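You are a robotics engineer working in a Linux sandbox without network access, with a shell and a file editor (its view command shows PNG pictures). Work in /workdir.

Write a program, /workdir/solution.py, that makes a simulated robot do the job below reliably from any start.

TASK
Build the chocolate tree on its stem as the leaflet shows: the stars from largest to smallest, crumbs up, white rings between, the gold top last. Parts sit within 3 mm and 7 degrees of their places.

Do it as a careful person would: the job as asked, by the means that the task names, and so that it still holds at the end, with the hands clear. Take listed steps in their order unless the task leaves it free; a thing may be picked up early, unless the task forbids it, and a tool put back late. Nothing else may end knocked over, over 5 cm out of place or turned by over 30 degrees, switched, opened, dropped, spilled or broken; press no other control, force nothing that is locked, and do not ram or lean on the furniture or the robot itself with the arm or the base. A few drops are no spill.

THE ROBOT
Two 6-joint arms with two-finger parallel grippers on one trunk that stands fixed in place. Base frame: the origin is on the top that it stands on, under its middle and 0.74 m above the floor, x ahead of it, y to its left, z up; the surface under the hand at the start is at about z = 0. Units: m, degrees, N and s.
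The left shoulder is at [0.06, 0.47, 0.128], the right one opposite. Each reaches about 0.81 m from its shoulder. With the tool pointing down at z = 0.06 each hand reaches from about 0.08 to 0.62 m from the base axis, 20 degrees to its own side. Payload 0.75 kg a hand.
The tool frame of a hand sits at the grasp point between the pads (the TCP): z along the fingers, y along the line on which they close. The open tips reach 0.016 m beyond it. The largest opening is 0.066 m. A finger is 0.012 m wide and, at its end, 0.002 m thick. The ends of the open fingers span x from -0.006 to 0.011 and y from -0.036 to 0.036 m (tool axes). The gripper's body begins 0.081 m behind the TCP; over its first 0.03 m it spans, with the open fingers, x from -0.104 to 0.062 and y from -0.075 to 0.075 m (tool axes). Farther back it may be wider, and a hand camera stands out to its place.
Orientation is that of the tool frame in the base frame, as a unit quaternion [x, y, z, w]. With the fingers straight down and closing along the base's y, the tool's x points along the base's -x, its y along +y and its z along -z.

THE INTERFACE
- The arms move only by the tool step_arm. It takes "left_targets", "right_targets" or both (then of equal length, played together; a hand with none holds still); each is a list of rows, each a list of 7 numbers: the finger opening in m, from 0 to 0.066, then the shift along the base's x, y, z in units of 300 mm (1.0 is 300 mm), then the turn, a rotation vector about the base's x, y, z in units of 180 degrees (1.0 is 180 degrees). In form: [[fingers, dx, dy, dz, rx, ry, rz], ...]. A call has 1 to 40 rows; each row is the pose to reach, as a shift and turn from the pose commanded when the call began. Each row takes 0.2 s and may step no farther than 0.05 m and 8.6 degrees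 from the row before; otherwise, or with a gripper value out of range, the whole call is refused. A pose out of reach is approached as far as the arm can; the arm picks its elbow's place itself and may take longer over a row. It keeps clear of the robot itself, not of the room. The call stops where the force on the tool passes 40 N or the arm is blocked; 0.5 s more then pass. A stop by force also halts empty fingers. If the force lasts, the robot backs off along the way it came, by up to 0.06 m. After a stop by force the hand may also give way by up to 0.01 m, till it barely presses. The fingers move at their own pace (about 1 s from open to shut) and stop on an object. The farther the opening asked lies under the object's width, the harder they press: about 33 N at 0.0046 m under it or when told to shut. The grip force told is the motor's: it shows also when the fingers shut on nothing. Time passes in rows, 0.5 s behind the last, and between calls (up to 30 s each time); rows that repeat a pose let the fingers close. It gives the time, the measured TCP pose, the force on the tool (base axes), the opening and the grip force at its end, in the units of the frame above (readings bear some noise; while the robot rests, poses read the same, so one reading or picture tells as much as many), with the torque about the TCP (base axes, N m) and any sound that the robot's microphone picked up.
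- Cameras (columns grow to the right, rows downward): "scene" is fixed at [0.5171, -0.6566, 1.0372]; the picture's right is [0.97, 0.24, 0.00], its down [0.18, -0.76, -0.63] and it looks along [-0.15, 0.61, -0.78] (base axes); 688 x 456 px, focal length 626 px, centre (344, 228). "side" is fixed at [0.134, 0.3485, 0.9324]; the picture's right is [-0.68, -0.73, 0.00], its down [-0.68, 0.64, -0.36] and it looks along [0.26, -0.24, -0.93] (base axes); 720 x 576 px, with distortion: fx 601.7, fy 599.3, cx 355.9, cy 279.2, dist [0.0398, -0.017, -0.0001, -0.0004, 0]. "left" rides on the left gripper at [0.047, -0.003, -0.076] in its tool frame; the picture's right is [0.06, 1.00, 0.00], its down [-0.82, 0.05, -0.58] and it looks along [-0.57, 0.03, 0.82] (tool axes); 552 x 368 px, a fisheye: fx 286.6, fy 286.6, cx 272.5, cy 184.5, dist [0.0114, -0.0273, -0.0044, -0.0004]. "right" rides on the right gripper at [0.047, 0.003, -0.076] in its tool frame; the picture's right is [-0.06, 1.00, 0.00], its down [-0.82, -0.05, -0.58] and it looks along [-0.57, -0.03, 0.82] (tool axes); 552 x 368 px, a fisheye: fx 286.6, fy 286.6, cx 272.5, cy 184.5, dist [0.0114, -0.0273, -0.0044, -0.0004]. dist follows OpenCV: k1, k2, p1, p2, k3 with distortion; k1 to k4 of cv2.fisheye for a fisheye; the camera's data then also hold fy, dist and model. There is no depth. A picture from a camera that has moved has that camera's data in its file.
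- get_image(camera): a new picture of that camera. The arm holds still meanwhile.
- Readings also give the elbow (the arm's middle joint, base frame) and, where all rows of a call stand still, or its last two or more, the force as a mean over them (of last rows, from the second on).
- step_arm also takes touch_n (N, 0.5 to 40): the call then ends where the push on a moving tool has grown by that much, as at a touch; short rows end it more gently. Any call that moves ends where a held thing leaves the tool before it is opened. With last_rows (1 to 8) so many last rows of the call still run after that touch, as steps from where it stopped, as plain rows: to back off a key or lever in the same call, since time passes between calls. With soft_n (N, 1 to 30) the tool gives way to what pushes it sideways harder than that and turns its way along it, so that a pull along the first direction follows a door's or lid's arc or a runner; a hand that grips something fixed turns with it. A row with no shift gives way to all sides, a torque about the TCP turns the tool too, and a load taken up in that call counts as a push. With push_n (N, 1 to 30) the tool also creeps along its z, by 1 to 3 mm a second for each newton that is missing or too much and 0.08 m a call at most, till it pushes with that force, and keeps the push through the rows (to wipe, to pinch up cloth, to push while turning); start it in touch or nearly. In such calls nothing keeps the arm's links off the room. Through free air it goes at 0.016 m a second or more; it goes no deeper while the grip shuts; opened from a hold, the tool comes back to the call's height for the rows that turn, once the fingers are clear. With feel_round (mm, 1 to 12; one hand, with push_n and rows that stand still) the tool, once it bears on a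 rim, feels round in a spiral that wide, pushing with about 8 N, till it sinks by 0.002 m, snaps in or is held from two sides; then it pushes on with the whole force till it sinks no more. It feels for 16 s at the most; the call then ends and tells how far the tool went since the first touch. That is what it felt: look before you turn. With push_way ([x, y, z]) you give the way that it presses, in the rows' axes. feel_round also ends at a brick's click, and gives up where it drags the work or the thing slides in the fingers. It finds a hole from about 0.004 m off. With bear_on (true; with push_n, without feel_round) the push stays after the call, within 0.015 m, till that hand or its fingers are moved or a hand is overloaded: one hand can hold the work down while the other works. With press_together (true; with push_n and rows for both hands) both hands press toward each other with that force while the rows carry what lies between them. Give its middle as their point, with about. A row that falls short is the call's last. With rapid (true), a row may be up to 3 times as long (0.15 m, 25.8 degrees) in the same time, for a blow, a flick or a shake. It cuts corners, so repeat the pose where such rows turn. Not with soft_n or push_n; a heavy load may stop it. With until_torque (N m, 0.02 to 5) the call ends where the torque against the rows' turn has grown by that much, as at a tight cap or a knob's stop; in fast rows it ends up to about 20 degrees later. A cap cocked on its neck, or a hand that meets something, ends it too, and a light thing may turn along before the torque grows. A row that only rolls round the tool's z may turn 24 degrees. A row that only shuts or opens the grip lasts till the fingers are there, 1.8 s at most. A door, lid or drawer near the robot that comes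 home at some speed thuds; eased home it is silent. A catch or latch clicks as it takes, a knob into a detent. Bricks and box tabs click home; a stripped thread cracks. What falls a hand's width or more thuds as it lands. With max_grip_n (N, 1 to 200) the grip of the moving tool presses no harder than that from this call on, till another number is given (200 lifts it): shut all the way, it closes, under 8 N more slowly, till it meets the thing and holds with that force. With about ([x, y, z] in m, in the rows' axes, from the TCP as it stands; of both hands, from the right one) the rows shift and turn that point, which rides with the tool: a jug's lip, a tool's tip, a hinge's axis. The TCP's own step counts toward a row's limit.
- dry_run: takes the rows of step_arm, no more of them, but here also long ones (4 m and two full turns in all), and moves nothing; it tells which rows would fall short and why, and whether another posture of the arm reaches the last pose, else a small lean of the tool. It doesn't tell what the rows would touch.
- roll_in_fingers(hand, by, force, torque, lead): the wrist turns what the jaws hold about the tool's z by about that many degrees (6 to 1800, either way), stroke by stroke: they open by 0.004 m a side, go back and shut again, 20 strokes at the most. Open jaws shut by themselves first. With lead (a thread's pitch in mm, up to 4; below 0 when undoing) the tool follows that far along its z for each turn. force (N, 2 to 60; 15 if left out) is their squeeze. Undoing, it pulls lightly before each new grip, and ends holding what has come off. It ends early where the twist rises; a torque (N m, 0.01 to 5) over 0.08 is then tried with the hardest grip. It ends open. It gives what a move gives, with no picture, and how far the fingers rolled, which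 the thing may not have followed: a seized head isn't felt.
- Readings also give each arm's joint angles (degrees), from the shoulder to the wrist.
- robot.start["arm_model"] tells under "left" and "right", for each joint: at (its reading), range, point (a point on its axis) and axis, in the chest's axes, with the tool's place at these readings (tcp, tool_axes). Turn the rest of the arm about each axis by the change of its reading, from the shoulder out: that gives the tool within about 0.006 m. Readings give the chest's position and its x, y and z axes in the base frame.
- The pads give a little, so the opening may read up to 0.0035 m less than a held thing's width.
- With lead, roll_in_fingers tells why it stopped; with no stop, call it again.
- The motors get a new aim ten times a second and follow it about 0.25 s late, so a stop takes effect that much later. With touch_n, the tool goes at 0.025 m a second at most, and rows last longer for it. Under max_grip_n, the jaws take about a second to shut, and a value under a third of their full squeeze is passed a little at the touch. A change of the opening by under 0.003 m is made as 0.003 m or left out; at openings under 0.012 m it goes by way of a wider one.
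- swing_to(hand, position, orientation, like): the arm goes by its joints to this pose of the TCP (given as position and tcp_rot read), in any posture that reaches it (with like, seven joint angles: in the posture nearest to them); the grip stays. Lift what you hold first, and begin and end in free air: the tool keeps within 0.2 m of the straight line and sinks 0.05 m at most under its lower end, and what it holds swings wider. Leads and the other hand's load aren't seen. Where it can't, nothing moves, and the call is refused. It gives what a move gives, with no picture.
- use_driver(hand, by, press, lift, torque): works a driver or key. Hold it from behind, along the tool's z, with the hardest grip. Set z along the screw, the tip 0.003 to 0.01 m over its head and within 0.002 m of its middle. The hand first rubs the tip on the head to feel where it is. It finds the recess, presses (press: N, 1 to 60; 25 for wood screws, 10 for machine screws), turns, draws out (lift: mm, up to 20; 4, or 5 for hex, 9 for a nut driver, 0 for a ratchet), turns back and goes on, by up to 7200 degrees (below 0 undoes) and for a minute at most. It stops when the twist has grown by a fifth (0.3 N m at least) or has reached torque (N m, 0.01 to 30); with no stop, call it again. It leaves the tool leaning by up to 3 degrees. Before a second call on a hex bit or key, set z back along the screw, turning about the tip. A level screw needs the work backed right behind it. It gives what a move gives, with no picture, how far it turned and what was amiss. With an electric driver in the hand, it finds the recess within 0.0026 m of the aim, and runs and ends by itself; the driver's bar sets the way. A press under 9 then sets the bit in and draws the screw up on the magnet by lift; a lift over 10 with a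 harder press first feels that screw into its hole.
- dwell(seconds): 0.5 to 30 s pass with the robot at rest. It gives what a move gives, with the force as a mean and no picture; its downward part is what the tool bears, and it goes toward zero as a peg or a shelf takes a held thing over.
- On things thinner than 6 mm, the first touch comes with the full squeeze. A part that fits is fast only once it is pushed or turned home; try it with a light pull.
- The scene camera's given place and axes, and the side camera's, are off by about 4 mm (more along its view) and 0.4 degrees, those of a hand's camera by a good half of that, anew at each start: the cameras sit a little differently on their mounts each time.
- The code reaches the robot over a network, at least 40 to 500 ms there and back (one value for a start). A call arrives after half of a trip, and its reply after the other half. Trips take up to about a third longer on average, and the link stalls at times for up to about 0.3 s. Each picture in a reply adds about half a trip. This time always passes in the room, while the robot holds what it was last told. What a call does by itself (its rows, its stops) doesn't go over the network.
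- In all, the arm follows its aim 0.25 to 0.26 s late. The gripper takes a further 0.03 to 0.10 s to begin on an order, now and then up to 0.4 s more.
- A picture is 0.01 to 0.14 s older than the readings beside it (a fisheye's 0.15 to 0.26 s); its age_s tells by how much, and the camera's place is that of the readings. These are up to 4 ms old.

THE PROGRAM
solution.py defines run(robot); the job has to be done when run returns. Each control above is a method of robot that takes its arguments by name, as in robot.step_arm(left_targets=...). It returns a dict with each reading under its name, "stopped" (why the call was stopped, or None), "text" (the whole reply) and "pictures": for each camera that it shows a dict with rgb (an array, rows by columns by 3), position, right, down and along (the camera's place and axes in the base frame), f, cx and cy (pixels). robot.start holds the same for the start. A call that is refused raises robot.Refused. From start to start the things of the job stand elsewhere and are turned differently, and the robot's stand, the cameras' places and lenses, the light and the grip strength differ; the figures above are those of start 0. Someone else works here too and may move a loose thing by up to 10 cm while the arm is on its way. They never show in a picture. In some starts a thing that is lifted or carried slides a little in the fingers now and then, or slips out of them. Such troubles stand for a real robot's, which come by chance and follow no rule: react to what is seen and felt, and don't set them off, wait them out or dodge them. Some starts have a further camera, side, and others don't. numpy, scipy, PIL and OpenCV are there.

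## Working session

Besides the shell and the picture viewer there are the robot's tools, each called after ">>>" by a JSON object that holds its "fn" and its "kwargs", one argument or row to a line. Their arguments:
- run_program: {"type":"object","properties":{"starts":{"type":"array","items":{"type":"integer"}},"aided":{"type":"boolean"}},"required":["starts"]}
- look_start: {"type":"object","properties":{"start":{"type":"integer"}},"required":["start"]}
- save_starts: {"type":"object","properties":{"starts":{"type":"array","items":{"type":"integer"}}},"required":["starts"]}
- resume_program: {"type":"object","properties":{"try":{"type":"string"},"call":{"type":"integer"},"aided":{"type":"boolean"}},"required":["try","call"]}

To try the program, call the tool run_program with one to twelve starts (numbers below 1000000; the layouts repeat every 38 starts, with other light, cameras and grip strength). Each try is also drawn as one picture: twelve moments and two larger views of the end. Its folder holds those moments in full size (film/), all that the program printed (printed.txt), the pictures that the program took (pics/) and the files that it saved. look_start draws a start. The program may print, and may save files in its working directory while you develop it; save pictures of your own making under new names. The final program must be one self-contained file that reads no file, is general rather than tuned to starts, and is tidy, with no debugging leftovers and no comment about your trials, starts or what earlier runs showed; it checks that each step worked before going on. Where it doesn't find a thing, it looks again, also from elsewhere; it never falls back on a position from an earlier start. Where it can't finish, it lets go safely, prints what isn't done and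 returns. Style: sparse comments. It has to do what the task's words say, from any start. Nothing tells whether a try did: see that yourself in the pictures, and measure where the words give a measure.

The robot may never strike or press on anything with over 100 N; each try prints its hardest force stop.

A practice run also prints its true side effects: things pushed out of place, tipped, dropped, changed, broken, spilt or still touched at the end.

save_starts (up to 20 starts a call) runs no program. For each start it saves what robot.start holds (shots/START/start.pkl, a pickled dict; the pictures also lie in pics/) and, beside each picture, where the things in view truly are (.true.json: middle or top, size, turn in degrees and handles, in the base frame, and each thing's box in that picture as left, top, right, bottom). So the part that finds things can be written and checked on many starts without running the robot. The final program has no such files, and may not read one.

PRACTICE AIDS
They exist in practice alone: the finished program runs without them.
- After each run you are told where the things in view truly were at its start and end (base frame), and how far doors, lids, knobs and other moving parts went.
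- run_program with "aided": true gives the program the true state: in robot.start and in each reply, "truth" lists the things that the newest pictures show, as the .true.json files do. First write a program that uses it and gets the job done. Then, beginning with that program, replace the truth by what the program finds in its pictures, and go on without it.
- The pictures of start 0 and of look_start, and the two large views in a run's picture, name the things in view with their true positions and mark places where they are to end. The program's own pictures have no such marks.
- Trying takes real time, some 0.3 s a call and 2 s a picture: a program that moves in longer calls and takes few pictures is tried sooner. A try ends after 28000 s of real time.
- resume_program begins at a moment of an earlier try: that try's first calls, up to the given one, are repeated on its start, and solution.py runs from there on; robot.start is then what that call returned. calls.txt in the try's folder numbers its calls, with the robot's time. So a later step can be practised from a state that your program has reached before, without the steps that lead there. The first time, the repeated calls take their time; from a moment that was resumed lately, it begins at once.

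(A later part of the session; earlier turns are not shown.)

```bash
cd /workdir; ls; ls dev; wc -l src/*.py; cat src/e_job.py
```

```text
__pycache__
dev
pics
runs
shots
solution.py
src
start0
an1.py
an2.pkl
an2.py
an3.py
an4.py
an5.py
an6.pkl
an6.py
an7.py
an8.py
base.py
build.sh
chk.py
common.py
cr.py
crop.py
crumbs.py
desc.py
e1.py
e2.py
e3.py
e4.py
ed.py
exp1.py
final_019.py
leaf.py
lib.py
mode.py
o0.txt
o1.txt
o2.txt
pics.py
q1.py
q2.py
q3.py
q4.py
q5.py
q6.py
q7.py
q8.py
r1.pkl
r2.pkl
r24_0.pkl
r24_1.pkl
reg.py
rel.py
rep.py
sc.py
sheet.py
sheet_hand.jpg
sheet_scene_0.jpg
sheet_scene_1.jpg
sheet_scene_2.jpg
sheet_scene_3.jpg
sheet_side_0.jpg
sheet_side_1.jpg
sheet_side_2.jpg
sheet_side_3.jpg
show.py
show2.py
slides.py
src_008
src_011
src_014
src_015
src_016
src_017
src_018
src_021
t1.py
t10.py
t11.py
t12.py
t13.py
t14.py
t15.py
t16.py
t17.py
t18.py
t19.py
t2.py
t20.py
t21.py
t22.py
t23.py
t24.py
t25.py
t26.py
t27.py
t3.py
t4.py
t5.py
t6.py
t7.py
t8.py
t9.py
v.jpg
v.png
v0.jpg
vis0.py
yaws.py
  225 src/a_geometry.py
  168 src/b_vision.py
  224 src/c_find.py
  238 src/d_arm.py
  597 src/e_job.py
  212 src/z_debug.py
 1664 total


# ---------------------------------------------------------------- the job

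PALM = -.066    # in the tool frame; the stem's tip must stay short of it
FIRM = spread(.5, .3, .3, .3, .3, .5)
SLIDES = [shift(x=6 * MM), shift(x=-6 * MM), shift(z=-4 * MM), *(turn(y=swing * DEG) for swing in range(-48, 25, 12))]
PATIENCE = 14   # steps spent on one part at most
ROUND_THE_STEM = ((-45, -10, .22), (0, 10, .18), (45, -10, .22), (45, 15, .17), (0, -12, .2), (-45, 15, .17))
FURTHER_LOOKOUTS = ((.38, .42, -30), (.33, .28, -45), (.24, .1, -50), (.16, .1, -100), (.14, .24, -120))


def lowest(part):
    """How far down the stem a part can be taken that has this pose in the tool frame."""
    length = (PALM - part[2, 3]) / part[2, 2]
    passes_in_front = part[0, 3] + length * part[0, 2] > .060
    return 0.0 if passes_in_front else STEM_TIP - length


def tipped(kind, grip, grasp):
    """The pose, over the spot where it is to lie, in which a fallen part is let go."""
    tool = hand((0, 0, 0), 0, grip.last_tilt * DEG)
    part, points = apply(tool @ inv(grasp), corners_of(kind.pieces)), apply(tool, gripper_points(grip.opening))
    body = points[norm(points, axis=1) > .05]
    return shift(z=-min(part[:, 2].min(), body[:, 2].min() - .012)) @ tool @ inv(grasp)


@dataclass
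class Plan:
    cost: float
    arm: Arm = None
    thing: Thing = None
    grip: Grip = None
    grasp: np.ndarray = None    # the tool's pose in the thing's frame
    pick_turn: float = 0.0      # of the thing's frame, by its symmetry
    release: np.ndarray = None  # its pose as it is set down, if it is not to go on the stem yet


def cheapest(plans):
    return min(plans, key=lambda plan: plan.cost, default=Plan(np.inf))


class Builder:
    def __init__(self, robot):
        self.arms = [Arm(robot, 'left'), Arm(robot, 'right')]
        self.tree = Tree()
        self.oriented = False
        self.leaflet = []   # its bulk
        self.fixed = Obstacles(TRUNK_AND_SHOULDERS)
        self.loose = []
        self.aim = None     # the tool's pose in the grasp or placing that is under way
        self.failed = []    # such poses that came to nothing
        self.ghosts = []    # things that a close look did not find
        self.tries = 0      # at the stem with the present hold

    # ---- getting about

    def tree_pieces(self):
        return moved(self.tree.pose, self.tree.pieces())

    def obstacles(self, skip=None):
        loose = [piece for thing in self.loose if thing is not skip for piece in thing.pieces()]
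        return Obstacles(TRUNK_AND_SHOULDERS + self.leaflet + self.tree_pieces() + loose)

    def travel(self, arm, T):
        """Up, across over all things and round the leaflet, and down to T."""
        above = arm.within_reach(shift(z=.015) @ T)
        start, end = arm.lifted(arm.tool, CRUISE), arm.lifted(above, CRUISE)
        way, detour = arm.way(start, end, .03), []
        if self.leaflet:
            leaflet, points = Obstacles(self.leaflet), arm.outline()
            for back in (0, .05, .1, .15):
                middle = shift(x=-back) @ way[(len(way) - 1) // 2]
                path = arm.way(start, middle, .03) + arm.way(middle, end, .03)
                if all(leaflet.room(apply(step, points)) > .02 for step in path):
                    detour = [middle] if back else []
                    break
        arm.move(start, *detour, end, above)
        arm.settle(T)

    def lookouts(self, arm):
        ys = (.44, .33, .22, .11) if arm.side > 0 else (-.36, -.25, -.14, -.03)
        return [arm.within_reach(hand((.25, y, .28), -90 * DEG * arm.side, -10 * DEG)) for y in ys]

    def park(self, arm):
        spot = self.lookouts(arm)[0]
        if apart(arm.tool, spot) > .03:
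            self.travel(arm, spot)

    def use(self, arm):
        for other in self.arms:
            if other is not arm:
                self.park(other)

    # ---- looking round

    def look_from(self, arm, poses):
        self.use(arm)
        views = []
        for T in poses:
            T = arm.within_reach(T)
            if np.isfinite(arm.strain(T)) and self.fixed.room(apply(T, arm.outline())) > .02:
                self.travel(arm, T)
                views.append((arm, arm.look()))
        return views

    def look_further(self):
        return [view for arm in self.arms for view in self.look_from(arm, [
            hand((x, y * arm.side, .29), heading * DEG * arm.side, -8 * DEG) for x, y, heading in FURTHER_LOOKOUTS])]

    def sightings(self, views):
        return [(arm, view, T) for arm, view in views if (T := self.tree.find(view, arm.load(view))) is not None]

    def learn_mount(self, arm):
        found = self.look_from(arm, self.lookouts(arm))
        change = np.median([gap(arm.mount, view.true_mount()) for _, view in found], axis=0)
        arm.mount = shift(*change[:3]) @ pose(arm.mount[:3, 3], (turn(*change[3:]) @ arm.mount)[:3, :3])
        for _, view in found:
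            view.mount = arm.mount
            view.stand_at(view.tool)
        return found

    def learn_offsets(self, views):
        """Looks at the stem from all round, adding to the views. False if it seems to have moved meanwhile."""
        if not self.sightings(views):
            views += self.look_further()
        seen = self.sightings(views)
        if not seen:
            raise Trouble('the stem is nowhere to be seen')
        self.tree.pose, _ = calibrate(seen)
        for arm in self.arms:
            middle = self.tree.pose[:3, 3] + (0, 0, .03)
            found = self.look_from(arm, [arm.watching(middle, arm.heading + swing * DEG, tilt, height)
                                         for swing, tilt, height in ROUND_THE_STEM])
            seen += self.sightings(found)
            views += found
        self.tree.pose, agreed = calibrate(seen)
        for arm, view in views:
            view.stand_at(arm.chain(view.joints + arm.offsets)[0])
        return agreed

    def get_bearings(self):
        for _ in range(3):
            views = [view for arm in reversed(self.arms) for view in self.learn_mount(arm)]
            if self.learn_offsets(views):
                break
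        if not self.map_leaflet(views):
            views += self.look_further()
            self.map_leaflet(views)
        self.map_parts(views)
        self.oriented = True

    def map_leaflet(self, views):
        T = find_leaflet([view for _, view in views])
        if T is not None:
            self.leaflet = moved(T, LEAFLET_BULK)
            self.fixed = Obstacles(TRUNK_AND_SHOULDERS + self.leaflet)
        return T is not None

    def holder(self):
        return next((arm for arm in self.arms if arm.held), None)

    def wanted(self):
        """The kinds that should lie on the table."""
        return [kind for kind, _ in ORDER[len(self.tree.stack) + bool(self.holder()):]]

    def parts_in(self, view, middle, half, expected=None):
        found = find_parts(view, list(dict.fromkeys(self.wanted())), middle, half, self.tree_pieces(), expected)
        return [thing for thing in found if apart(thing.pose, self.tree.pose) > .04
                and self.fixed.room(thing.pose[None, :3, 3] + (0, 0, .02)) > 0]

    def map_parts(self, views):
        """Lets the views vote on where the loose parts are. True if they show all of them well."""
        def same(a, b):
            return a.kind.name == b.kind.name and apart(a.pose, b.pose) < .018

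        def votes(group):
            doubt = 1 + 9 * sum(same(group[0], ghost) for ghost in self.ghosts)
            return sum(thing.score - .55 for thing in group) / doubt

        groups = []
        for thing in [thing for _, view in views for thing in self.parts_in(view, view.eye, .36)]:
            group = next((group for group in groups if same(group[0], thing)), None)
            if group:
                group.append(thing)
            else:
                groups.append([thing])
        self.loose, names, sure = [], [kind.name for kind in self.wanted()], True
        for group in sorted(groups, key=votes, reverse=True):
            best = max(group, key=lambda thing: (votes([t for t in group if t.kind is thing.kind]), thing.score))
            if best.kind.name in names and all(apart(best.pose, other.pose) > .02 for other in self.loose):
                names.remove(best.kind.name)
                self.loose.append(best)
                sure = sure and votes(group) > .28
        return sure and not names

    def look_closely(self, arm, target):
        """Brings the map up to date around the target. True if things lie about as it had them."""
        pairs = [(new, old) for new in self.parts_in(arm.look(), target.pose[:3, 3], .18, target)
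                 for old in self.loose if new.kind.name == old.kind.name and apart(new.pose, old.pose) < .13]
        matched, same = [], True
        for new, old in sorted(pairs, key=lambda pair: apart(pair[0].pose, pair[1].pose)):
            away, twisted = apart(new.pose, old.pose), yaw_of(inv(new.pose) @ old.pose)
            if new in matched or old in matched or new.score < (.6 if old is target and away < .03 else .8):
                continue
            matched += [new, old]
            turned = wrap(twisted, new.kind.period) if new.kind.period else 0
            same &= away < .025 and (old is not target or new.kind is old.kind and abs(turned) < 15 * DEG)
            old.kind, old.pose = new.kind, new.pose @ turn(z=twisted - turned)
        if target not in matched:
            self.ghosts.append(target)
            raise Trouble(f'the {target.kind.name} is no longer in its place')
        return same

    def survey(self):
        """Finds the stem and the loose parts anew."""
        views = []
        for further in (False, True):
            views += self.look_further() if further else [
                view for arm in self.arms for view in self.look_from(arm, self.lookouts(arm))]
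            seen = self.sightings(views)
            if seen:
                _, _, T = min(seen, key=lambda sighting: apart(sighting[1].tool, sighting[2]))
                self.tree.pose = flat(*T[:2, 3], yaw_of(T))
                self.map_leaflet(views)
                if self.map_parts(views):
                    return
        if not seen:
            raise Trouble('the stem is nowhere to be seen')

    # ---- planning

    def easiest(self, arm, frame, period, grasp, opening, rise, obstacles):
        """The least cost of a grasp at this frame and of lifting from there, and the frame's turn for that."""
        best, points = (np.inf, 0.0), gripper_points(opening)
        tools = [(angle, frame @ turn(z=angle) @ grasp) for angle in np.arange(0, 359 * DEG, period or 20 * DEG)]
        for roll, angle, T in sorted((abs(arm.heading_of(T) - arm.bearing(T)), angle, T) for angle, T in tools):
            if (roll / (100 * DEG)) ** 2 > min(best[0], 2.3):
                break
            lift = (arm.lifted(T, CRUISE) - T)[:3, 3]
            room = min(obstacles.room(apply(T, points) + t * lift) for t in (0, .1, .25, .5))
            cost = (max(0, .025 - room) / .008) ** 2
            cost += 2 * sum(norm(gap(T, other) / spread(25, 25, 25, 6, 6, 25)) < 1 for other in self.failed)
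            if room > 0 and cost + (roll / (100 * DEG)) ** 2 < best[0] and obstacles.room(arm.forearm(T)) > .05:
                best = min(best, (cost + max(arm.strain(T), arm.strain(shift(z=rise) @ T)), angle))
        return best

    def onto_stem(self, arm, kind, grip, grasp):
        seat = self.tree.pose @ self.tree.seat()
        if not grip.threads or lowest(inv(grasp)) > self.tree.height() + .024:
            return np.inf, 0.0
        rise = STEM_TIP + .025 - seat[2, 3]
        cost, angle = self.easiest(arm, seat, kind.period, grasp, grip.opening, rise, self.fixed)
        return cost if cost < 8 else np.inf, angle

    def onto_table(self, arm, kind, grip, grasp, spot, obstacles):
        """The cost of setting a part down at this spot, right way up, and its pose as it is let go."""
        release, period = (tipped(kind, grip, grasp), 0) if kind.fallen else (np.eye(4), kind.period)
        cost, angle = self.easiest(arm, spot, period, release @ grasp, grip.opening, .05, obstacles)
        return cost, spot @ turn(z=angle) @ release

    def best_plan(self, thing, obstacles, spot=None):
        """The easiest way to take the thing to the stem, or to a spot on the table."""
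        kind, best = thing.kind, Plan(np.inf)
        for arm, grip in product(self.arms, kind.grips):
            for rank, tilt in enumerate(grip.tilts):
                grasp, release = grasp_of(grip, tilt), None
                palm_over_stem = spot is None and tilt > 0 and not grip.pinch[0]
                cost = 3 * kind.grips.index(grip) + rank * (2 if kind.fallen else 1 if palm_over_stem else .5)
                if cost < best.cost and spot is None:
                    cost += self.onto_stem(arm, kind, grip, grasp)[0]
                elif cost < best.cost:
                    place, release = self.onto_table(arm, kind, grip, grasp, spot, obstacles)
                    cost += place
                if cost < best.cost:
                    pick, pick_turn = self.easiest(arm, thing.pose, kind.period, grasp, grip.opening, .07, obstacles)
                    best = cheapest([best, Plan(cost + pick, arm, thing, grip, grasp, pick_turn, release)])
        return best

    def free_spots(self, kind, obstacles):
        """Clear places on the table, those first that both arms reach best."""
        spots, rim = [], lathe([(0, .005), (kind.radius / 2, .005), (kind.radius, .005)], 12)
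        for x, y in product(np.arange(.11, .46, .02), np.arange(-.3, .31, .02)):
            room = obstacles.room(rim + (x, y, 0))
            far = max(norm(arm.pivots[0, :2] - (x, y)) for arm in self.arms)
            if room > .02:
                spots.append((far + 2 * max(0, .05 - room) + max(0, .15 - apart(shift(x, y), self.tree.pose)), x, y))
        chosen = []
        for _, x, y in sorted(spots):
            if all(apart(shift(x, y), other) > .05 for other in chosen):
                chosen.append(shift(x, y))
        return [T @ turn(z=sum(arm.bearing(T) for arm in self.arms) / 2 + 90 * DEG) for T in chosen]

    def relay_plans(self, thing, kind):
        """An arm sets the thing down, right way up, where it can be taken to the stem with more ease."""
        obstacles = self.obstacles(thing)
        for spot in self.free_spots(kind, obstacles)[:16 if thing.kind.fallen else 4]:
            plan = self.best_plan(thing, obstacles, spot)
            if np.isfinite(plan.cost):
                plan.cost += self.best_plan(Thing(kind, spot), obstacles).cost + 2.5
                yield plan

    def plan(self, kind):
        things = [thing for thing in self.loose if thing.kind.name == kind.name]
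        if not things:
            raise Trouble(f'the {kind.name} is nowhere to be seen')
        best = cheapest(self.best_plan(thing, self.obstacles(thing)) for thing in things)
        if best.cost > 2.5:
            best = cheapest([best, *(plan for thing in things for plan in self.relay_plans(thing, kind))])
        if not np.isfinite(best.cost):
            raise Trouble(f'the {kind.name} is out of reach')
        return best

    # ---- picking up and putting down

    def take_hold(self, plan, frame, others):
        arm, kind, grip = plan.arm, plan.thing.kind, plan.grip
        hover = shift(*frame[:3, 2] * (kind.height - grip.pinch[2] + .010))
        lean = 3 if lean_of(frame) > 3 * DEG else .3
        arm.move(shift(z=.015) @ hover @ frame @ plan.grasp)
        for attempt in range(5):
            arm.settle(hover @ frame @ plan.grasp, 2)
            fit = arm.look().fit(kind.pieces, frame, spread(4, 4, 3, lean, lean, 4 if kind.period else .01), 12, others)
            if fit.score < .5:
                raise Trouble(f'the {kind.name} is no longer in its place')
            frame = fit.pose
            off = gap(arm.tool, hover @ frame @ plan.grasp)
            if abs(off[2]) > .012:
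                raise Trouble(f'the hand does not get down to the {kind.name}')
            if norm(off[:2]) < .0012 + .0003 * attempt and norm(off[3:]) < (1.2 + lean) * DEG:
                break
        arm.set_jaws(grip.opening)
        if not arm.sink(FINGERTIP, apply(frame, np.array(grip.pinch)), .001):
            raise Trouble(f'the hand does not get down to the {kind.name}')
        arm.held, arm.grip = Thing(kind, inv(arm.tool) @ frame), grip
        arm.set_jaws(0.0)
        if not arm.holds():
            raise Trouble(f'the fingers did not close on the {kind.name}')

    def pick(self, plan):
        """False if a close look calls for a new plan."""
        arm, thing = plan.arm, plan.thing
        self.use(arm)
        arm.jaws, self.aim = OPEN, thing.pose @ turn(z=plan.pick_turn) @ plan.grasp
        self.travel(arm, shift(z=.07) @ self.aim)
        if not self.look_closely(arm, thing):
            return False
        beside = self.tree_pieces() if apart(thing.pose, self.tree.pose) < STAND.radius + thing.kind.radius else []
        self.take_hold(plan, thing.pose @ turn(z=plan.pick_turn), beside)
        self.loose.remove(thing)
        self.tries = 0
        arm.move(shift(z=.04) @ arm.tool, pace=.012)
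        self.see_held(arm, arm.look(), spread(2, 2, 1, 1, 1, 3))
        return True

    def see_held(self, arm, view, sigma, others=()):
        """Follows the held part, which may have slid or swung between the fingers. False if it has lost track."""
        if not arm.holds():
            raise Trouble(f'the {arm.held.kind.name} slipped out of the fingers')
        pinch, former = shift(*arm.grip.pinch), view.tool @ arm.held.pose
        pieces, guess = moved(inv(pinch), arm.held.kind.pieces), former @ pinch
        fit = view.fit(pieces, guess, sigma, 8, others)
        if fit.score < .75:
            best = max((view.fit(pieces, guess @ T, spread(4, .5, 3, .5, 6, .5), 14, others) for T in SLIDES),
                       key=lambda other: other.score)
            # Distance shows too faintly to believe in a slide along the line of sight.
            believable = (norm(gap(former, best.pose @ inv(pinch))[:3]) < .002
                          or view.drift(pieces, guess, best.pose, others) > 2)
            if believable and best.score > max(.7, fit.score + .15) and best.points > .6 * fit.points:
                fit = best
        if fit.score > .55:
            arm.held.pose = inv(view.tool) @ fit.pose @ inv(pinch)
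        return fit.score > .4

    def put_down(self, arm, release):
        part = arm.held
        self.aim = release @ inv(part.pose)
        self.travel(arm, shift(z=.025) @ self.aim)
        if not part.kind.fallen:
            self.see_held(arm, arm.look(), FIRM)
        arm.sink(part.pose[:3, 3], release[:3, 3], .0015)
        T = arm.tool @ part.pose
        if T[2, 3] > release[2, 3] + .012:
            raise Trouble(f'the {part.kind.name} does not get down to the table')
        place = apply(arm.tool, FINGERTIP) if part.kind.fallen else T[:3, 3]
        arm.let_go(OPEN if part.kind.fallen else None)
        self.loose.append(Thing(self.wanted()[0], flat(*place[:2], yaw_of(T))))
        arm.move(shift(z=.05) @ arm.tool, pace=.01)

    def set_aside(self, arm):
        kind, obstacles = arm.held.kind, self.obstacles()
        options = [self.onto_table(arm, kind, arm.grip, inv(arm.held.pose), spot, obstacles)
                   for spot in self.free_spots(kind, obstacles)[:16]]
        cost, release = min(options, key=lambda option: option[0], default=(np.inf, None))
        if not np.isfinite(cost):
            raise Trouble(f'there is no room to set the {kind.name} down')
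        self.put_down(arm, release)

    # ---- on the stem

    def see_tree(self, arm, sigma, reach):
        """Updates the tree's pose and returns the held part's in the tree's frame."""
        view = arm.look()
        part = Thing(arm.held.kind, inv(self.tree.pose) @ view.tool @ arm.held.pose)
        pieces = self.tree.pieces(part)
        fit = view.fit(pieces, self.tree.pose, sigma, reach, arm.load(view))
        if fit.score > .5:
            self.tree.pose = fit.pose
        elif part.pose[2, 3] > STEM_TIP - .005:
            raise Trouble('the stem is no longer in its place')
        if not self.see_held(arm, view, FIRM, moved(self.tree.pose, pieces)):
            raise Trouble(f'the {part.kind.name} has shifted in the fingers')
        return inv(self.tree.pose) @ arm.tool @ arm.held.pose

    def thread(self, arm, place_turn):
        kind, yaw = arm.held.kind, yaw_of(self.tree.seat()) + place_turn

        def over(height, back=0.0):
            return self.tree.pose @ flat(0, 0, yaw, height) @ shift(x=-back) @ inv(arm.held.pose)

        self.use(arm)
        self.aim = over(self.tree.height())
        self.travel(arm, over(STEM_TIP + .03, .05 + arm.grip.pinch[0]))
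        self.see_tree(arm, spread(15, 15, 10, 1, 1, 4), 20)
        arm.move(over(STEM_TIP + .02), pace=.012)
        for attempt in range(7):
            arm.settle(over(STEM_TIP + .008), 3)
            part = self.see_tree(arm, spread(3, 3, 2, .2, .2, 1), 8)
            if norm(part[:2, 3]) < .0012 + .0002 * attempt and norm(rotvec(turn(z=-yaw) @ part)) < 1.5 * DEG:
                break
        if norm(part[:2, 3]) > .0025:
            raise Trouble(f'the {kind.name} does not come to rest over the stem')
        first, bottom = STEM_TIP - .010, max(self.tree.height() + .0015, lowest(arm.held.pose))
        for height in np.linspace(first, bottom, 2 + int((first - bottom) / .025)):
            goal = apply(self.tree.pose, np.array([0, 0, height]))
            arm.sink(arm.held.pose[:3, 3], goal, .001 if height == bottom else .004)
            part = self.see_tree(arm, spread(3, 3, 2, .3, .3, 1), 8)
            if part[2, 3] > height + .007:
                raise Trouble(f'the {kind.name} does not go down the stem')
        self.leave_stem(arm)

    def leave_stem(self, arm):
        arm.let_go()
        arm.move(shift(z=STEM_TIP + .012 + arm.grip.pinch[2] - apply(arm.tool, FINGERTIP)[2]) @ arm.tool, pace=.012)

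    def measure(self, view, parts, part):
        """Finds how a part sits among the other parts on the stem. False if it is not there."""
        others = moved(self.tree.pose, self.tree.pieces(part, [other for other in parts if other is not part]))
        fits = []
        for angle in np.arange(0, part.kind.period - DEG, 15 * DEG) if part.kind.period else [0]:
            fits.append(view.fit(part.kind.pieces, self.tree.pose @ part.pose @ turn(z=angle),
                                 spread(.5, .5, 2, 1, 1, 6 if part.kind.period else .01), 8, others))
            if fits[0].score > .8:
                break
        fit = max(fits, key=lambda other: other.score)
        if fit.score > .55:
            part.pose = flat(0, 0, yaw_of(inv(self.tree.pose) @ fit.pose), part.pose[2, 3])
        return fit.score > .55

    def see_stack(self, arm, parts):
        self.use(arm)
        arm.jaws = OPEN
        self.travel(arm, arm.watching(self.tree.pose[:3, 3] + (0, 0, .05), arm.bearing(self.tree.pose), 15, CRUISE))
        view = arm.look()
        fit = view.fit(self.tree.pieces(parts[-1], parts[:-1]), self.tree.pose, spread(8, 8, 5, 1, 1, 3), 14,
                       moved(self.tree.pose, parts[-1].pieces()))
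        if fit.score < .5:
            raise Trouble('the stem is no longer in its place')
        self.tree.pose = fit.pose
        there = self.measure(view, parts, parts[-1])
        for part in parts[:-1]:
            if part.kind.period:
                self.measure(view, parts, part)
        return there

    def inspect(self, arm):
        """Looks whether the next part is on the stem, and if so adds it to the stack."""
        parts = [*self.tree.stack, Thing(ORDER[len(self.tree.stack)][0], self.tree.seat())]
        if self.see_stack(arm, parts):
            self.tree.stack, self.failed = parts, []
        return self.tree.stack is parts

    def straighten(self, part, error):
        """Turns a part on the stem back by its error."""
        frame, kind, plans = self.tree.pose @ part.pose, part.kind, []
        grip = kind.grips[0]
        for arm, (rank, tilt) in product(self.arms, enumerate((*grip.tilts, 30))):
            grasp = grasp_of(grip, tilt)
            if lowest(inv(grasp)) < part.pose[2, 3]:
                cost, angle = self.easiest(arm, frame, kind.period, grasp, grip.opening, .07, self.fixed)
                plans.append(Plan(cost + rank, arm, part, grip, grasp, angle))
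        plan = cheapest(plans)
        if not np.isfinite(plan.cost):
            raise Trouble(f'the {kind.name} is out of reach')
        arm = plan.arm
        self.see_stack(arm, self.tree.stack)
        frame = self.tree.pose @ part.pose @ turn(z=plan.pick_turn)
        self.aim = frame @ plan.grasp
        self.travel(arm, shift(z=.05) @ self.aim)
        self.take_hold(plan, frame, moved(self.tree.pose, self.tree.pieces(part, [
            other for other in self.tree.stack if other is not part])))
        arm.held, start = None, arm.tool
        axis = shift(*(start @ inv(plan.grasp))[:3, 3])
        turns = [shift(z=.001) @ axis @ turn(z=-error * share) @ inv(axis) for share in (.25, .5, .75, 1)]
        arm.move(*(T @ start for T in turns), pace=.004)
        self.leave_stem(arm)
        part.pose = part.pose @ turn(z=-error)
        self.see_stack(arm, self.tree.stack)

    # ---- step by step

    def advance(self):
        """Takes the next part a stage further: to the stem, or to a better place on the table."""
        arm = self.holder()
        if arm is None:
            plan = self.plan(self.wanted()[0])
            arm = plan.arm
            if not self.pick(plan):
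                return
            if plan.release is not None:
                return self.put_down(arm, plan.release)
        kind = arm.held.kind
        cost, place_turn = self.onto_stem(arm, kind, arm.grip, inv(arm.held.pose))
        if self.tries >= 2 or not np.isfinite(cost):
            return self.set_aside(arm)
        self.tries += 1
        self.thread(arm, place_turn)
        if not self.inspect(arm):
            raise Trouble(f'the {kind.name} is not in its place on the stem')

    def lift_hands(self):
        for arm in self.arms:
            if arm.jaws == 0 and not arm.holds():
                arm.let_go()
            arm.move(arm.lifted(arm.tool, STEM_TIP + .01), arm.lifted(arm.tool, CRUISE + .025), pace=.012)
            if not arm.holds():
                arm.let_go(OPEN)

    def recover(self):
        """Lifts the hands clear and takes stock."""
        if self.aim is not None:
            self.failed.append(self.aim)
            self.aim = None
        self.lift_hands()
        if not self.oriented:
            return
        self.survey()
        if len(self.loose) < len(self.wanted()) and not self.holder():
            self.inspect(min(self.arms, key=lambda arm: apart(shift(*arm.pivots[0]), self.tree.pose)))

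    def build(self):
        """Returns the trouble that ended the work, if any."""
        trouble, steps, straightened = None, [], []
        while steps.count(len(self.tree.stack)) < PATIENCE:
            steps.append(len(self.tree.stack))
            try:
                if trouble:
                    self.recover()
                    trouble = None
                askew = [(part, error) for part, error in self.tree.askew(4 * DEG)
                         if part in self.tree.stack[-2:] and straightened.count(part) < 3]
                if not self.oriented:
                    self.get_bearings()
                elif askew and not self.holder():
                    straightened.append(askew[-1][0])
                    self.straighten(*askew[-1])
                elif len(self.tree.stack) < len(ORDER):
                    self.advance()
                else:
                    break
            except Trouble as error:
                trouble = error
        return trouble

    def withdraw(self):
        """Sets down whatever is held and takes both hands out of the way."""
        for _ in range(3):
            try:
                self.lift_hands()
                if self.holder():
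                    self.set_aside(self.holder())
                for arm in self.arms:
                    self.park(arm)
                return
            except Trouble as trouble:
                print(f'While withdrawing, {trouble}.')


def run(robot):
    builder = Builder(robot)
    trouble = builder.build()
    builder.withdraw()
    left = [kind.name for kind, _ in ORDER[len(builder.tree.stack):]]
    if left:
        print('Not on the stem:', ', '.join(left) + (f' ({trouble}).' if trouble else '.'))
    for part, error in builder.tree.askew(7 * DEG):
        print(f'Not straight: the {part.kind.name} is turned by {error / DEG:.0f} degrees.')
```

```bash
cd /workdir; cat src/a_geometry.py src/d_arm.py
```

```text
"""Builds the chocolate tree: each part is found, gripped and threaded under the eye of a hand camera."""
from dataclasses import dataclass
from itertools import product

import cv2
import numpy as np
from scipy.ndimage import gaussian_filter1d
from scipy.optimize import least_squares
from scipy.spatial import ConvexHull
from scipy.spatial.transform import Rotation

MM = 0.001
DEG = np.pi / 180
inv = np.linalg.inv
norm = np.linalg.norm


# ---------------------------------------------------------------- geometry

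def pose(position=(0, 0, 0), rotation=np.eye(3)):
    T = np.eye(4)
    T[:3, :3], T[:3, 3] = rotation, position
    return T


def framed(position, axes):
    return pose(position, Rotation.from_matrix(np.column_stack(axes)).as_matrix())


def shift(x=0.0, y=0.0, z=0.0):
    return pose((x, y, z))


def twist(x):
    return pose(x[:3], cv2.Rodrigues(np.array(x[3:], float))[0])


def turn(x=0.0, y=0.0, z=0.0):
    return twist((0, 0, 0, x, y, z))


def flat(x, y, yaw, z=0.0):
    return shift(x, y, z) @ turn(z=yaw)


def rotvec(T):
    return Rotation.from_matrix(T[:3, :3]).as_rotvec()


def gap(a, b):
    """The shift and the turn, in base axes, that take pose a to pose b."""
    return np.r_[b[:3, 3] - a[:3, 3], rotvec(b @ inv(a))]


def apply(T, points):
    return points @ T[:3, :3].T + T[:3, 3]


def wrap(angle, period=2 * np.pi):
    return (angle + period / 2) % period - period / 2


def yaw_of(T):
    return np.arctan2(-T[0, 1], T[1, 1])


def lean_of(T):
    return np.arccos(np.clip(T[2, 2], -1, 1))


def apart(a, b):
    return norm(a[:2, 3] - b[:2, 3])


def spread(x, y, z, rx, ry, rz):
    """Standard deviations of a pose, given in millimetres and degrees."""
    return np.array([x * MM, y * MM, z * MM, rx * DEG, ry * DEG, rz * DEG])


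# ---------------------------------------------------------------- the things, as convex pieces

TABLE, CHOCOLATE, RED, WHITE, GOLD, BLACK = range(6)
FINGERTIP = np.array([.0037, 0, .017])
OPEN = .066
STEM_TIP = .146
DOME_TOP = .030


def lathe(profile, sides=36):
    a = np.linspace(0, 2 * np.pi, sides, endpoint=False)
    return np.vstack([np.c_[r * np.cos(a), r * np.sin(a), np.full(sides, z)] for r, z in profile])


def prism(outline, low, high):
    return np.array([(x, y, z) for z in (low, high) for x, y in outline])


def moved(T, pieces):
    return [(colour, apply(T, corners)) for colour, corners in pieces]


def corners_of(pieces):
    return np.vstack([corners for _, corners in pieces])


class Obstacles:
    def __init__(self, pieces):
        planes = [np.unique(ConvexHull(corners).equations.round(5), axis=0) for _, corners in pieces]
        self.planes, self.firsts = np.vstack(planes), np.cumsum([0, *map(len, planes[:-1])])

    def room(self, points):
        """How far the points stay clear of the pieces, at least."""
        return np.maximum.reduceat(self.planes[:, :3] @ points.T + self.planes[:, 3:], self.firsts).min()


@dataclass(eq=False)
class Grip:
    pinch: tuple    # where the fingertips go, in the part's frame
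    width: float    # of the part there
    opening: float
    tilts: tuple    # of the hand, best first
    threads: bool = True    # whether the part can be put on the stem with this grip
    last_tilt: float = 0.0  # from which a fallen part, let go, settles right way up


@dataclass(eq=False)
class Kind:
    name: str
    pieces: list
    radius: float
    height: float
    period: float = 0.0     # it looks the same after this turn; 0 if round
    grips: tuple = ()
    fallen: bool = False


def star(name, radius, *grips):
    shoulder = radius - .009
    bar = prism([(radius, 0), (shoulder, .008), (-shoulder, .008),
                 (-radius, 0), (-shoulder, -.008), (shoulder, -.008)], 0, .010)
    pieces = [(CHOCOLATE, apply(turn(z=k * 60 * DEG), bar)) for k in range(3)]
    return Kind(name + ' star', pieces, radius, .0108, 60 * DEG, grips)


def by_arm(distance, *tilts):
    return Grip((-distance, 0, .002), .016, .028, tilts)


def by_notches(width, threads=True):
    return Grip((0, 0, .002), width, min(OPEN, width + .019), (-8, 0, 8, 16), threads)


def fallen(kind, lying, period, *grips):
    pieces = moved(lying, kind.pieces)
    corners = corners_of(pieces)
    return Kind(kind.name, pieces, norm(corners[:, :2], axis=1).max(), corners[:, 2].max(), period, grips, True)


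def flipped(kind, x, width, opening, last_tilt):
    return fallen(kind, np.eye(4), kind.period, Grip((x, 0, .004), width, opening, (-32, -22), False, last_tilt))


def gold_top():
    point = np.array([(x, y, z) for y in (-.0044, .0044)
                      for x, z in ((0, 0), (.006, .0083), (0, .0206), (-.006, .0083))])
    pieces = [(GOLD, lathe([(.011, 0), (.011, .015), (.0045, .022)]))]
    pieces += [(GOLD, apply(shift(z=.030) @ turn(y=k * 72 * DEG), point)) for k in range(5)]
    return Kind('gold top', pieces, .020, .051, 180 * DEG, (Grip((0, 0, .025), .009, .030, (-8, 0, 8, 16)),))


def stem(low, high=STEM_TIP):
    heights = [z for z in (low, .140, high) if low <= z <= high]
    profile = [(np.interp(z, (.140, STEM_TIP), (.005, .002)), z) for z in heights]
    return [(CHOCOLATE, lathe(profile, 20))] if high > low + .002 else []


def fingers(opening, length=1.0):
    """The fingers in the tool frame, from their tips back; the root covers all that lies behind it."""
    tip = np.array([(8.5, 0, 17), (8.5, 3, 17), (-1.1, 0, 17), (-1.1, 3, 17)])
    root = np.array([(24.5, 7.4, -60), (24.5, 33.8, -60), (-28.6, 7.4, -60), (-28.6, 90, -60)])
    wedge = np.vstack([tip, tip + (root - tip) * length]) * MM + (0, opening / 2, 0)
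    return [(BLACK, wedge), (BLACK, wedge * (1, -1, 1))]


STAND = Kind('stem', [(RED, prism([(.065, .065), (-.065, .065), (-.065, -.065), (.065, -.065)], .001, .010)),
                      (CHOCOLATE, lathe([(.034, .010), (.034, .0155), (.025, .0290)]))], .092, .010, 90 * DEG)

# The leaflet is known by its two red prints; its frame is at the middle of its foot.
LEAFLET_SLOPE = 63 * DEG
LEAFLET = Kind('leaflet', moved(turn(y=-LEAFLET_SLOPE), [
    (RED, prism([(.0185, -.155), (.0875, -.155), (.0875, -.0865), (.0185, -.0865)], 0, .0001)),
    (RED, prism([(.035, .076), (.0185, .036), (.041, .0075), (.054, .045)], 0, .0001))]), .21, .265)
LEAFLET_BULK = [(WHITE, np.array([(x, y, z) for y in (-.213, .213)
                                  for x, z in ((-.004, 0), (.133, .268), (.2, .268), (.2, 0))]))]
TRUNK_AND_SHOULDERS = [(BLACK, lathe([(radius, 0), (radius, top)], 16) + (x, y, 0)) for x, y, radius, top in (
    (0, 0, .058, .08), (-.02, 0, .035, 1), (.06, .47, .11, .02), (.06, .47, .085, .2),
    (.06, -.47, .11, .02), (.06, -.47, .085, .2))]

LARGEST = star('largest', .058, by_arm(.042, 13, 20), by_notches(.056, threads=False))
LARGE = star('large', .050, by_arm(.037, 11, 20), by_notches(.056, threads=False))
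MEDIUM = star('medium', .042, by_arm(.032, 4, 12, 20), by_notches(.056, threads=False))
SMALL = star('small', .034, by_notches(.052))
SMALLEST = star('smallest', .027, by_notches(.043))
STARS = (LARGEST, LARGE, MEDIUM, SMALL, SMALLEST)
RING = Kind('white ring', [(WHITE, lathe([(.0143, 0), (.0143, .012)]))], .014, .012,
            grips=(Grip((0, 0, .005), .028, .042, (-6, 0, 8, 16, 26)),))
TOP = gold_top()

BY_THE_FOOT = Grip((-.012, 0, .009), .023, .044, (-32, -24, 0), False, 56)

# The wrong ways in which each part can come to lie.
FALLEN = {
    LARGEST: [flipped(LARGEST, .040, .016, .028, 90)],
    LARGE: [flipped(LARGE, .034, .016, .028, 90)],
    MEDIUM: [flipped(MEDIUM, .029, .016, .026, 88)],
    SMALL: [flipped(SMALL, .013, .058, OPEN, 80)],
    SMALLEST: [flipped(SMALLEST, .010, .046, .062, 80)],
    RING: [fallen(RING, shift(-.006, 0, .014) @ turn(y=90 * DEG), 180 * DEG,
                  Grip((0, 0, .011), .028, .042, (-22, -10, 2), False, 46))],
    TOP: [fallen(TOP, shift(-.020, 0, .0135) @ turn(y=100 * DEG) @ turn(z=90 * DEG), 360 * DEG, BY_THE_FOOT),
          fallen(TOP, shift(-.020, 0, .011) @ turn(y=76 * DEG), 360 * DEG, BY_THE_FOOT)]}

# The leaflet's order, each part with its turn against the plate's left-right axis.
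ORDER = [(LARGEST, 0), (RING, 0), (LARGE, 30), (RING, 0), (MEDIUM, 0),
         (RING, 0), (SMALL, 30), (RING, 0), (SMALLEST, 0), (TOP, 0)]


# ---------------------------------------------------------------- the arms

JOINTS = [0, 1, 3, 4, 5, 6]
PLAY = np.array([1.0, 3.0, 1.6, 1.6, 1.6, 1.6]) * DEG
CRUISE = .200   # height of the hand's underside on the way from place to place


class Trouble(Exception):
    """A step did not go as it should."""


def hand(position, heading, tilt):
    """The tool's pose with its fingertips at this position; the camera looks along the heading."""
    return shift(*position) @ turn(z=heading) @ turn(y=np.pi - tilt) @ shift(*-FINGERTIP)


def grasp_of(grip, tilt):
    """The tool's pose in the part's frame."""
    return hand(grip.pinch, 0, tilt * DEG)


def gripper_points(opening):
    """Points on the fingers and on the gripper's body, in the tool frame."""
    def grid(xs, ys, zs):
        return np.array(np.meshgrid(xs, ys, zs)).reshape(3, -1).T

    points = [grid(np.linspace(-.025, .025, 3), np.linspace(-.075, .075, 11), [-.081, -.11]),
              grid(np.linspace(-.104, -.06, 4), np.linspace(-.03, .03, 5), [-.10, -.14]),
              grid([.04, .062], [-.018, 0, .018], [-.07, -.10]),
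              grid([-.04, 0, .04], [-.04, 0, .04], [-.14, -.18, -.22])]
    for t in (0, .07, .15, .25, .4, .55, .7, .87):
        sides = opening / 2 + np.array([0, .003 + .026 * t])
        points.append(grid([-.0011 - .0275 * t, .0085 + .016 * t], [*sides, *-sides], [.017 - .077 * t]))
    return np.vstack(points)


class Arm:
    """One arm with its camera. Its poses are true ones: the readings with the joints' offsets allowed for."""

    def __init__(self, robot, name):
        self.robot, self.name = robot, name
        model, chest = robot.start['arm_model'][name], np.array(robot.start['chest position'])
        self.axes, self.pivots = np.array(model['axis'])[JOINTS], np.array(model['point'])[JOINTS] + chest
        self.zero, self.limits = np.radians(model['at'])[JOINTS], np.radians(model['range'])[JOINTS]
        self.tool_at_zero = framed(model['tcp'] + chest, model['tool_axes'])
        self.side = np.sign(self.pivots[0, 1])
        self.heading = -50 * DEG * self.side
        self.offsets = np.zeros(6)
        self.jaws = OPEN
        self.held = None    # a thing, posed in the tool frame
        self.grip = None
        self.take(robot.start)
        picture = robot.start['pictures'][name]
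        camera = framed(picture['position'], [picture[key] for key in ('right', 'down', 'along')])
        self.mount = inv(self.reading) @ camera

    def take(self, reply):
        rotation = Rotation.from_quat(reply[self.name + '_tcp_rot']).as_matrix()
        self.reading = pose(reply[self.name + '_position'], rotation)
        self.opening = reply[self.name + '_gripper_width']
        self.joints = np.radians(reply[self.name + '_joint angles'])[JOINTS]
        self.joints = self.solve(self.reading, self.joints)

    @property
    def tool(self):
        return self.chain(self.joints + self.offsets)[0]

    def chain(self, joints):
        """The tool's pose and its Jacobian."""
        T, axes, pivots = np.eye(4), [], []
        for axis, pivot, angle in zip(self.axes, self.pivots, joints - self.zero):
            axes.append(T[:3, :3] @ axis)
            pivots.append(apply(T, pivot))
            link = turn(*axis * angle)
            link[:3, 3] = pivot - link[:3, :3] @ pivot
            T = T @ link
        T = T @ self.tool_at_zero
        return T, np.c_[np.cross(axes, T[:3, 3] - pivots), axes].T

    def bearing(self, T):
        return np.arctan2(*(T[:3, 3] - self.pivots[0])[1::-1])

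    def solve(self, T, joints=None):
        """Joint angles that bring the tool as near to T as they can."""
        if joints is None:
            swing = self.bearing(T) - self.bearing(self.tool_at_zero)
            roll = self.heading_of(T) - self.heading_of(self.tool_at_zero) - swing
            joints = self.zero + (swing * self.axes[0, 2], 0, 0, 0, 0, roll * self.axes[5, 2])
        for _ in range(25):
            reached, jacobian = self.chain(joints)
            step = np.linalg.solve(jacobian.T @ jacobian + 1e-5 * np.eye(6), jacobian.T @ gap(reached, T))
            joints = np.clip(joints + step / max(1, abs(step).max() / .4), *self.limits.T)
            if abs(step).max() < 1e-4:
                break
        return joints

    def heading_of(self, T):
        return self.bearing(T) + wrap(yaw_of(T) - self.bearing(T))

    def wrist(self, T):
        return apply(T @ inv(self.tool_at_zero), self.pivots[4])

    def forearm(self, T):
        upper_arm = self.chain(np.r_[self.solve(T)[:2], self.zero[2:]])[0] @ inv(self.tool_at_zero)
        return np.linspace(apply(upper_arm, self.pivots[2]), self.wrist(T), 12)

    def outline(self):
        """Points on the hand and on what it holds, in the tool frame."""
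        return np.vstack([gripper_points(OPEN), *([corners_of(self.held.pieces())] if self.held else [])])

    def strain(self, T):
        """How awkward the pose is for this arm; infinite if it is out of reach."""
        joints = self.solve(T)
        room = np.minimum(joints - self.offsets - self.limits[:, 0], self.limits[:, 1] - joints + self.offsets)
        if norm(gap(self.chain(joints)[0], T)) > .002 or room.min() < 4 * DEG or joints[2] < 28 * DEG:
            return np.inf
        _, _, elbow, _, pitch, roll = joints / DEG
        return (roll / 90) ** 2 + (max(0, 55 - elbow) / 12) ** 2 + (max(0, 35 - pitch) / 10) ** 2

    def way(self, a, b, pace):
        """Poses from a to b, easing in and out; the wrist turns the way that keeps it in range."""
        start, swing = self.heading_of(a), self.heading_of(b) - self.heading_of(a)
        unswung = turn(z=-start) @ a
        lean = rotvec(turn(z=-start - swing) @ b @ inv(unswung))
        count = int(max(norm(b[:3, 3] - a[:3, 3]) / pace, (abs(swing) + norm(lean)) / (5 * DEG))) + 2
        return [pose(a[:3, 3] + t * (b - a)[:3, 3], (turn(z=start + t * swing) @ turn(*t * lean) @ unswung)[:3, :3])
                for t in .5 - .5 * np.cos(np.pi * np.arange(1, count + 1) / count)]

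    def play_rows(self, rows):
        try:
            reply = self.robot.step_arm(**{self.name + '_targets': np.array(rows, float).tolist()})
        except self.robot.Refused as refusal:
            raise Trouble(f'the {self.name} arm refused a move: {refusal}')
        self.take(reply)
        if reply['stopped']:
            raise Trouble(f'the {self.name} arm stopped: {reply["stopped"]}')

    def follow(self, waypoints, pace):
        """Goes through the given joint readings, in straight lines."""
        path = [self.reading]
        for joints in waypoints:
            path += self.way(path[-1], self.chain(joints)[0], pace)
        path.append(path[-1])
        for k in range(0, len(path) - 1, 30):
            self.play_rows([[self.jaws, *gap(path[k], T) / np.repeat((.3, np.pi), 3)] for T in path[k + 1:k + 31]])

    def joints_for(self, T):
        return self.solve(self.within_reach(T)) - self.offsets

    def move(self, *goals, pace=.028):
        self.follow([self.joints_for(T) for T in goals], pace)

    def settle(self, T, tries=1):
        """Comes to T with every joint turning as it does on the way down, so that its play is taken up."""
        joints = self.joints_for(T)
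        down = np.linalg.solve(self.chain(joints)[1], (0, 0, -.010, 0, 0, 0))
        down[:3] = abs(down[:3])
        run_up = np.where(down > -.03 * DEG, 1, -1) * np.clip(abs(down), PLAY, 6 * DEG)
        for _ in range(tries):
            self.follow([joints - run_up, joints], .008)
            off = gap(self.tool, T)
            if norm(off[:2]) < .001 and abs(off[2]) < .0025:
                break

    def sink(self, point, goal, within):
        """Lowers a point that rides with the tool to the goal in short steps. False if something holds it up."""
        owed = 0.0
        for _ in range(12):
            before = apply(self.tool, point)
            step = goal - before
            if step[2] > -within or owed > (.005 if step[2] > -.003 else .014):
                break
            step[2] = max(-.015, step[2] * (.8 if step[2] < -.003 else 1))
            self.move(shift(*step) @ self.tool, pace=.006)
            owed += apply(self.tool, point)[2] - before[2] - step[2]
        arrived = apply(self.tool, point)[2] < goal[2] + within + .002
        if owed > .012:
            self.move(shift(z=owed - .006) @ self.tool, pace=.006)
        return arrived

    def within_reach(self, T):
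        """T, drawn in toward the shoulder if the arm would be near straight."""
        wrist = self.wrist(T) - self.pivots[1]
        longest = .975 * (norm(self.pivots[2] - self.pivots[1]) + norm(self.pivots[4] - self.pivots[2]))
        most = np.sqrt(max(longest ** 2 - wrist[2] ** 2, 0))
        return shift(*wrist[:2] * min(0, most / norm(wrist[:2]) - 1)) @ T

    def lifted(self, T, height):
        """The pose above T with the hand and its load at least this high."""
        rise = height - apply(T, self.outline())[:, 2].min()
        return self.within_reach(shift(z=rise) @ T) if rise > 0 else T

    def set_jaws(self, opening):
        self.jaws = opening
        self.play_rows([[opening, 0, 0, 0, 0, 0, 0]] * 2)

    def holds(self):
        return self.held is not None and .6 * self.grip.width < self.opening < self.grip.width + .008

    def let_go(self, opening=None):
        self.held = None
        self.set_jaws(opening or min(OPEN, self.grip.opening + .002))

    def look(self):
        picture = self.robot.get_image(camera=self.name)['pictures'][self.name]
        return View(picture, self.tool, self.mount, self.opening, self.joints)

    def load(self, view):
        return moved(view.tool, self.held.pieces()) if self.held else []

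    def watching(self, point, heading, tilt, height):
        """The pose, with the fingertips at this height, that shows the point clear of the fingers."""
        T = hand((0, 0, height), heading, tilt * DEG)
        eye, ray = (T @ self.mount)[:3, 3], T[:3, :3] @ (-.34, 0, .94)
        return shift(*(point - eye - ray * (point[2] - eye[2]) / ray[2])) @ T


def calibrate(sightings):
    """Finds the joints' offsets from sightings (arm, view, the tree's pose in it).

    Returns the tree's pose and whether all sightings agree on it.
    """
    arms = list(dict.fromkeys(arm for arm, _, _ in sightings))
    seen = [(arms.index(arm), view.joints, inv(view.tool) @ T) for arm, view, T in sightings]

    def misses(x):
        offsets = x[3:].reshape(-1, 6)
        gaps = [gap(arms[k].chain(joints + offsets[k])[0], flat(*x[:3]) @ inv(T)) for k, joints, T in seen]
        return np.r_[(gaps / spread(2, 2, 2, .4, .4, .5)).ravel(), (offsets / DEG / (2, 2, 2, 5, 5, 5)).ravel()]

    first = np.median([(*T[:2, 3], yaw_of(T)) for _, _, T in sightings], axis=0)
    x = least_squares(misses, np.r_[first, np.zeros(6 * len(arms))], loss='soft_l1', x_scale=.01).x
    x = least_squares(misses, x, loss='cauchy', f_scale=2, x_scale=.01).x
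    for arm, offsets in zip(arms, x[3:].reshape(-1, 6)):
        arm.offsets = offsets
    return flat(*x[:3]), abs(misses(x)[:6 * len(seen)]).max() < 6
```

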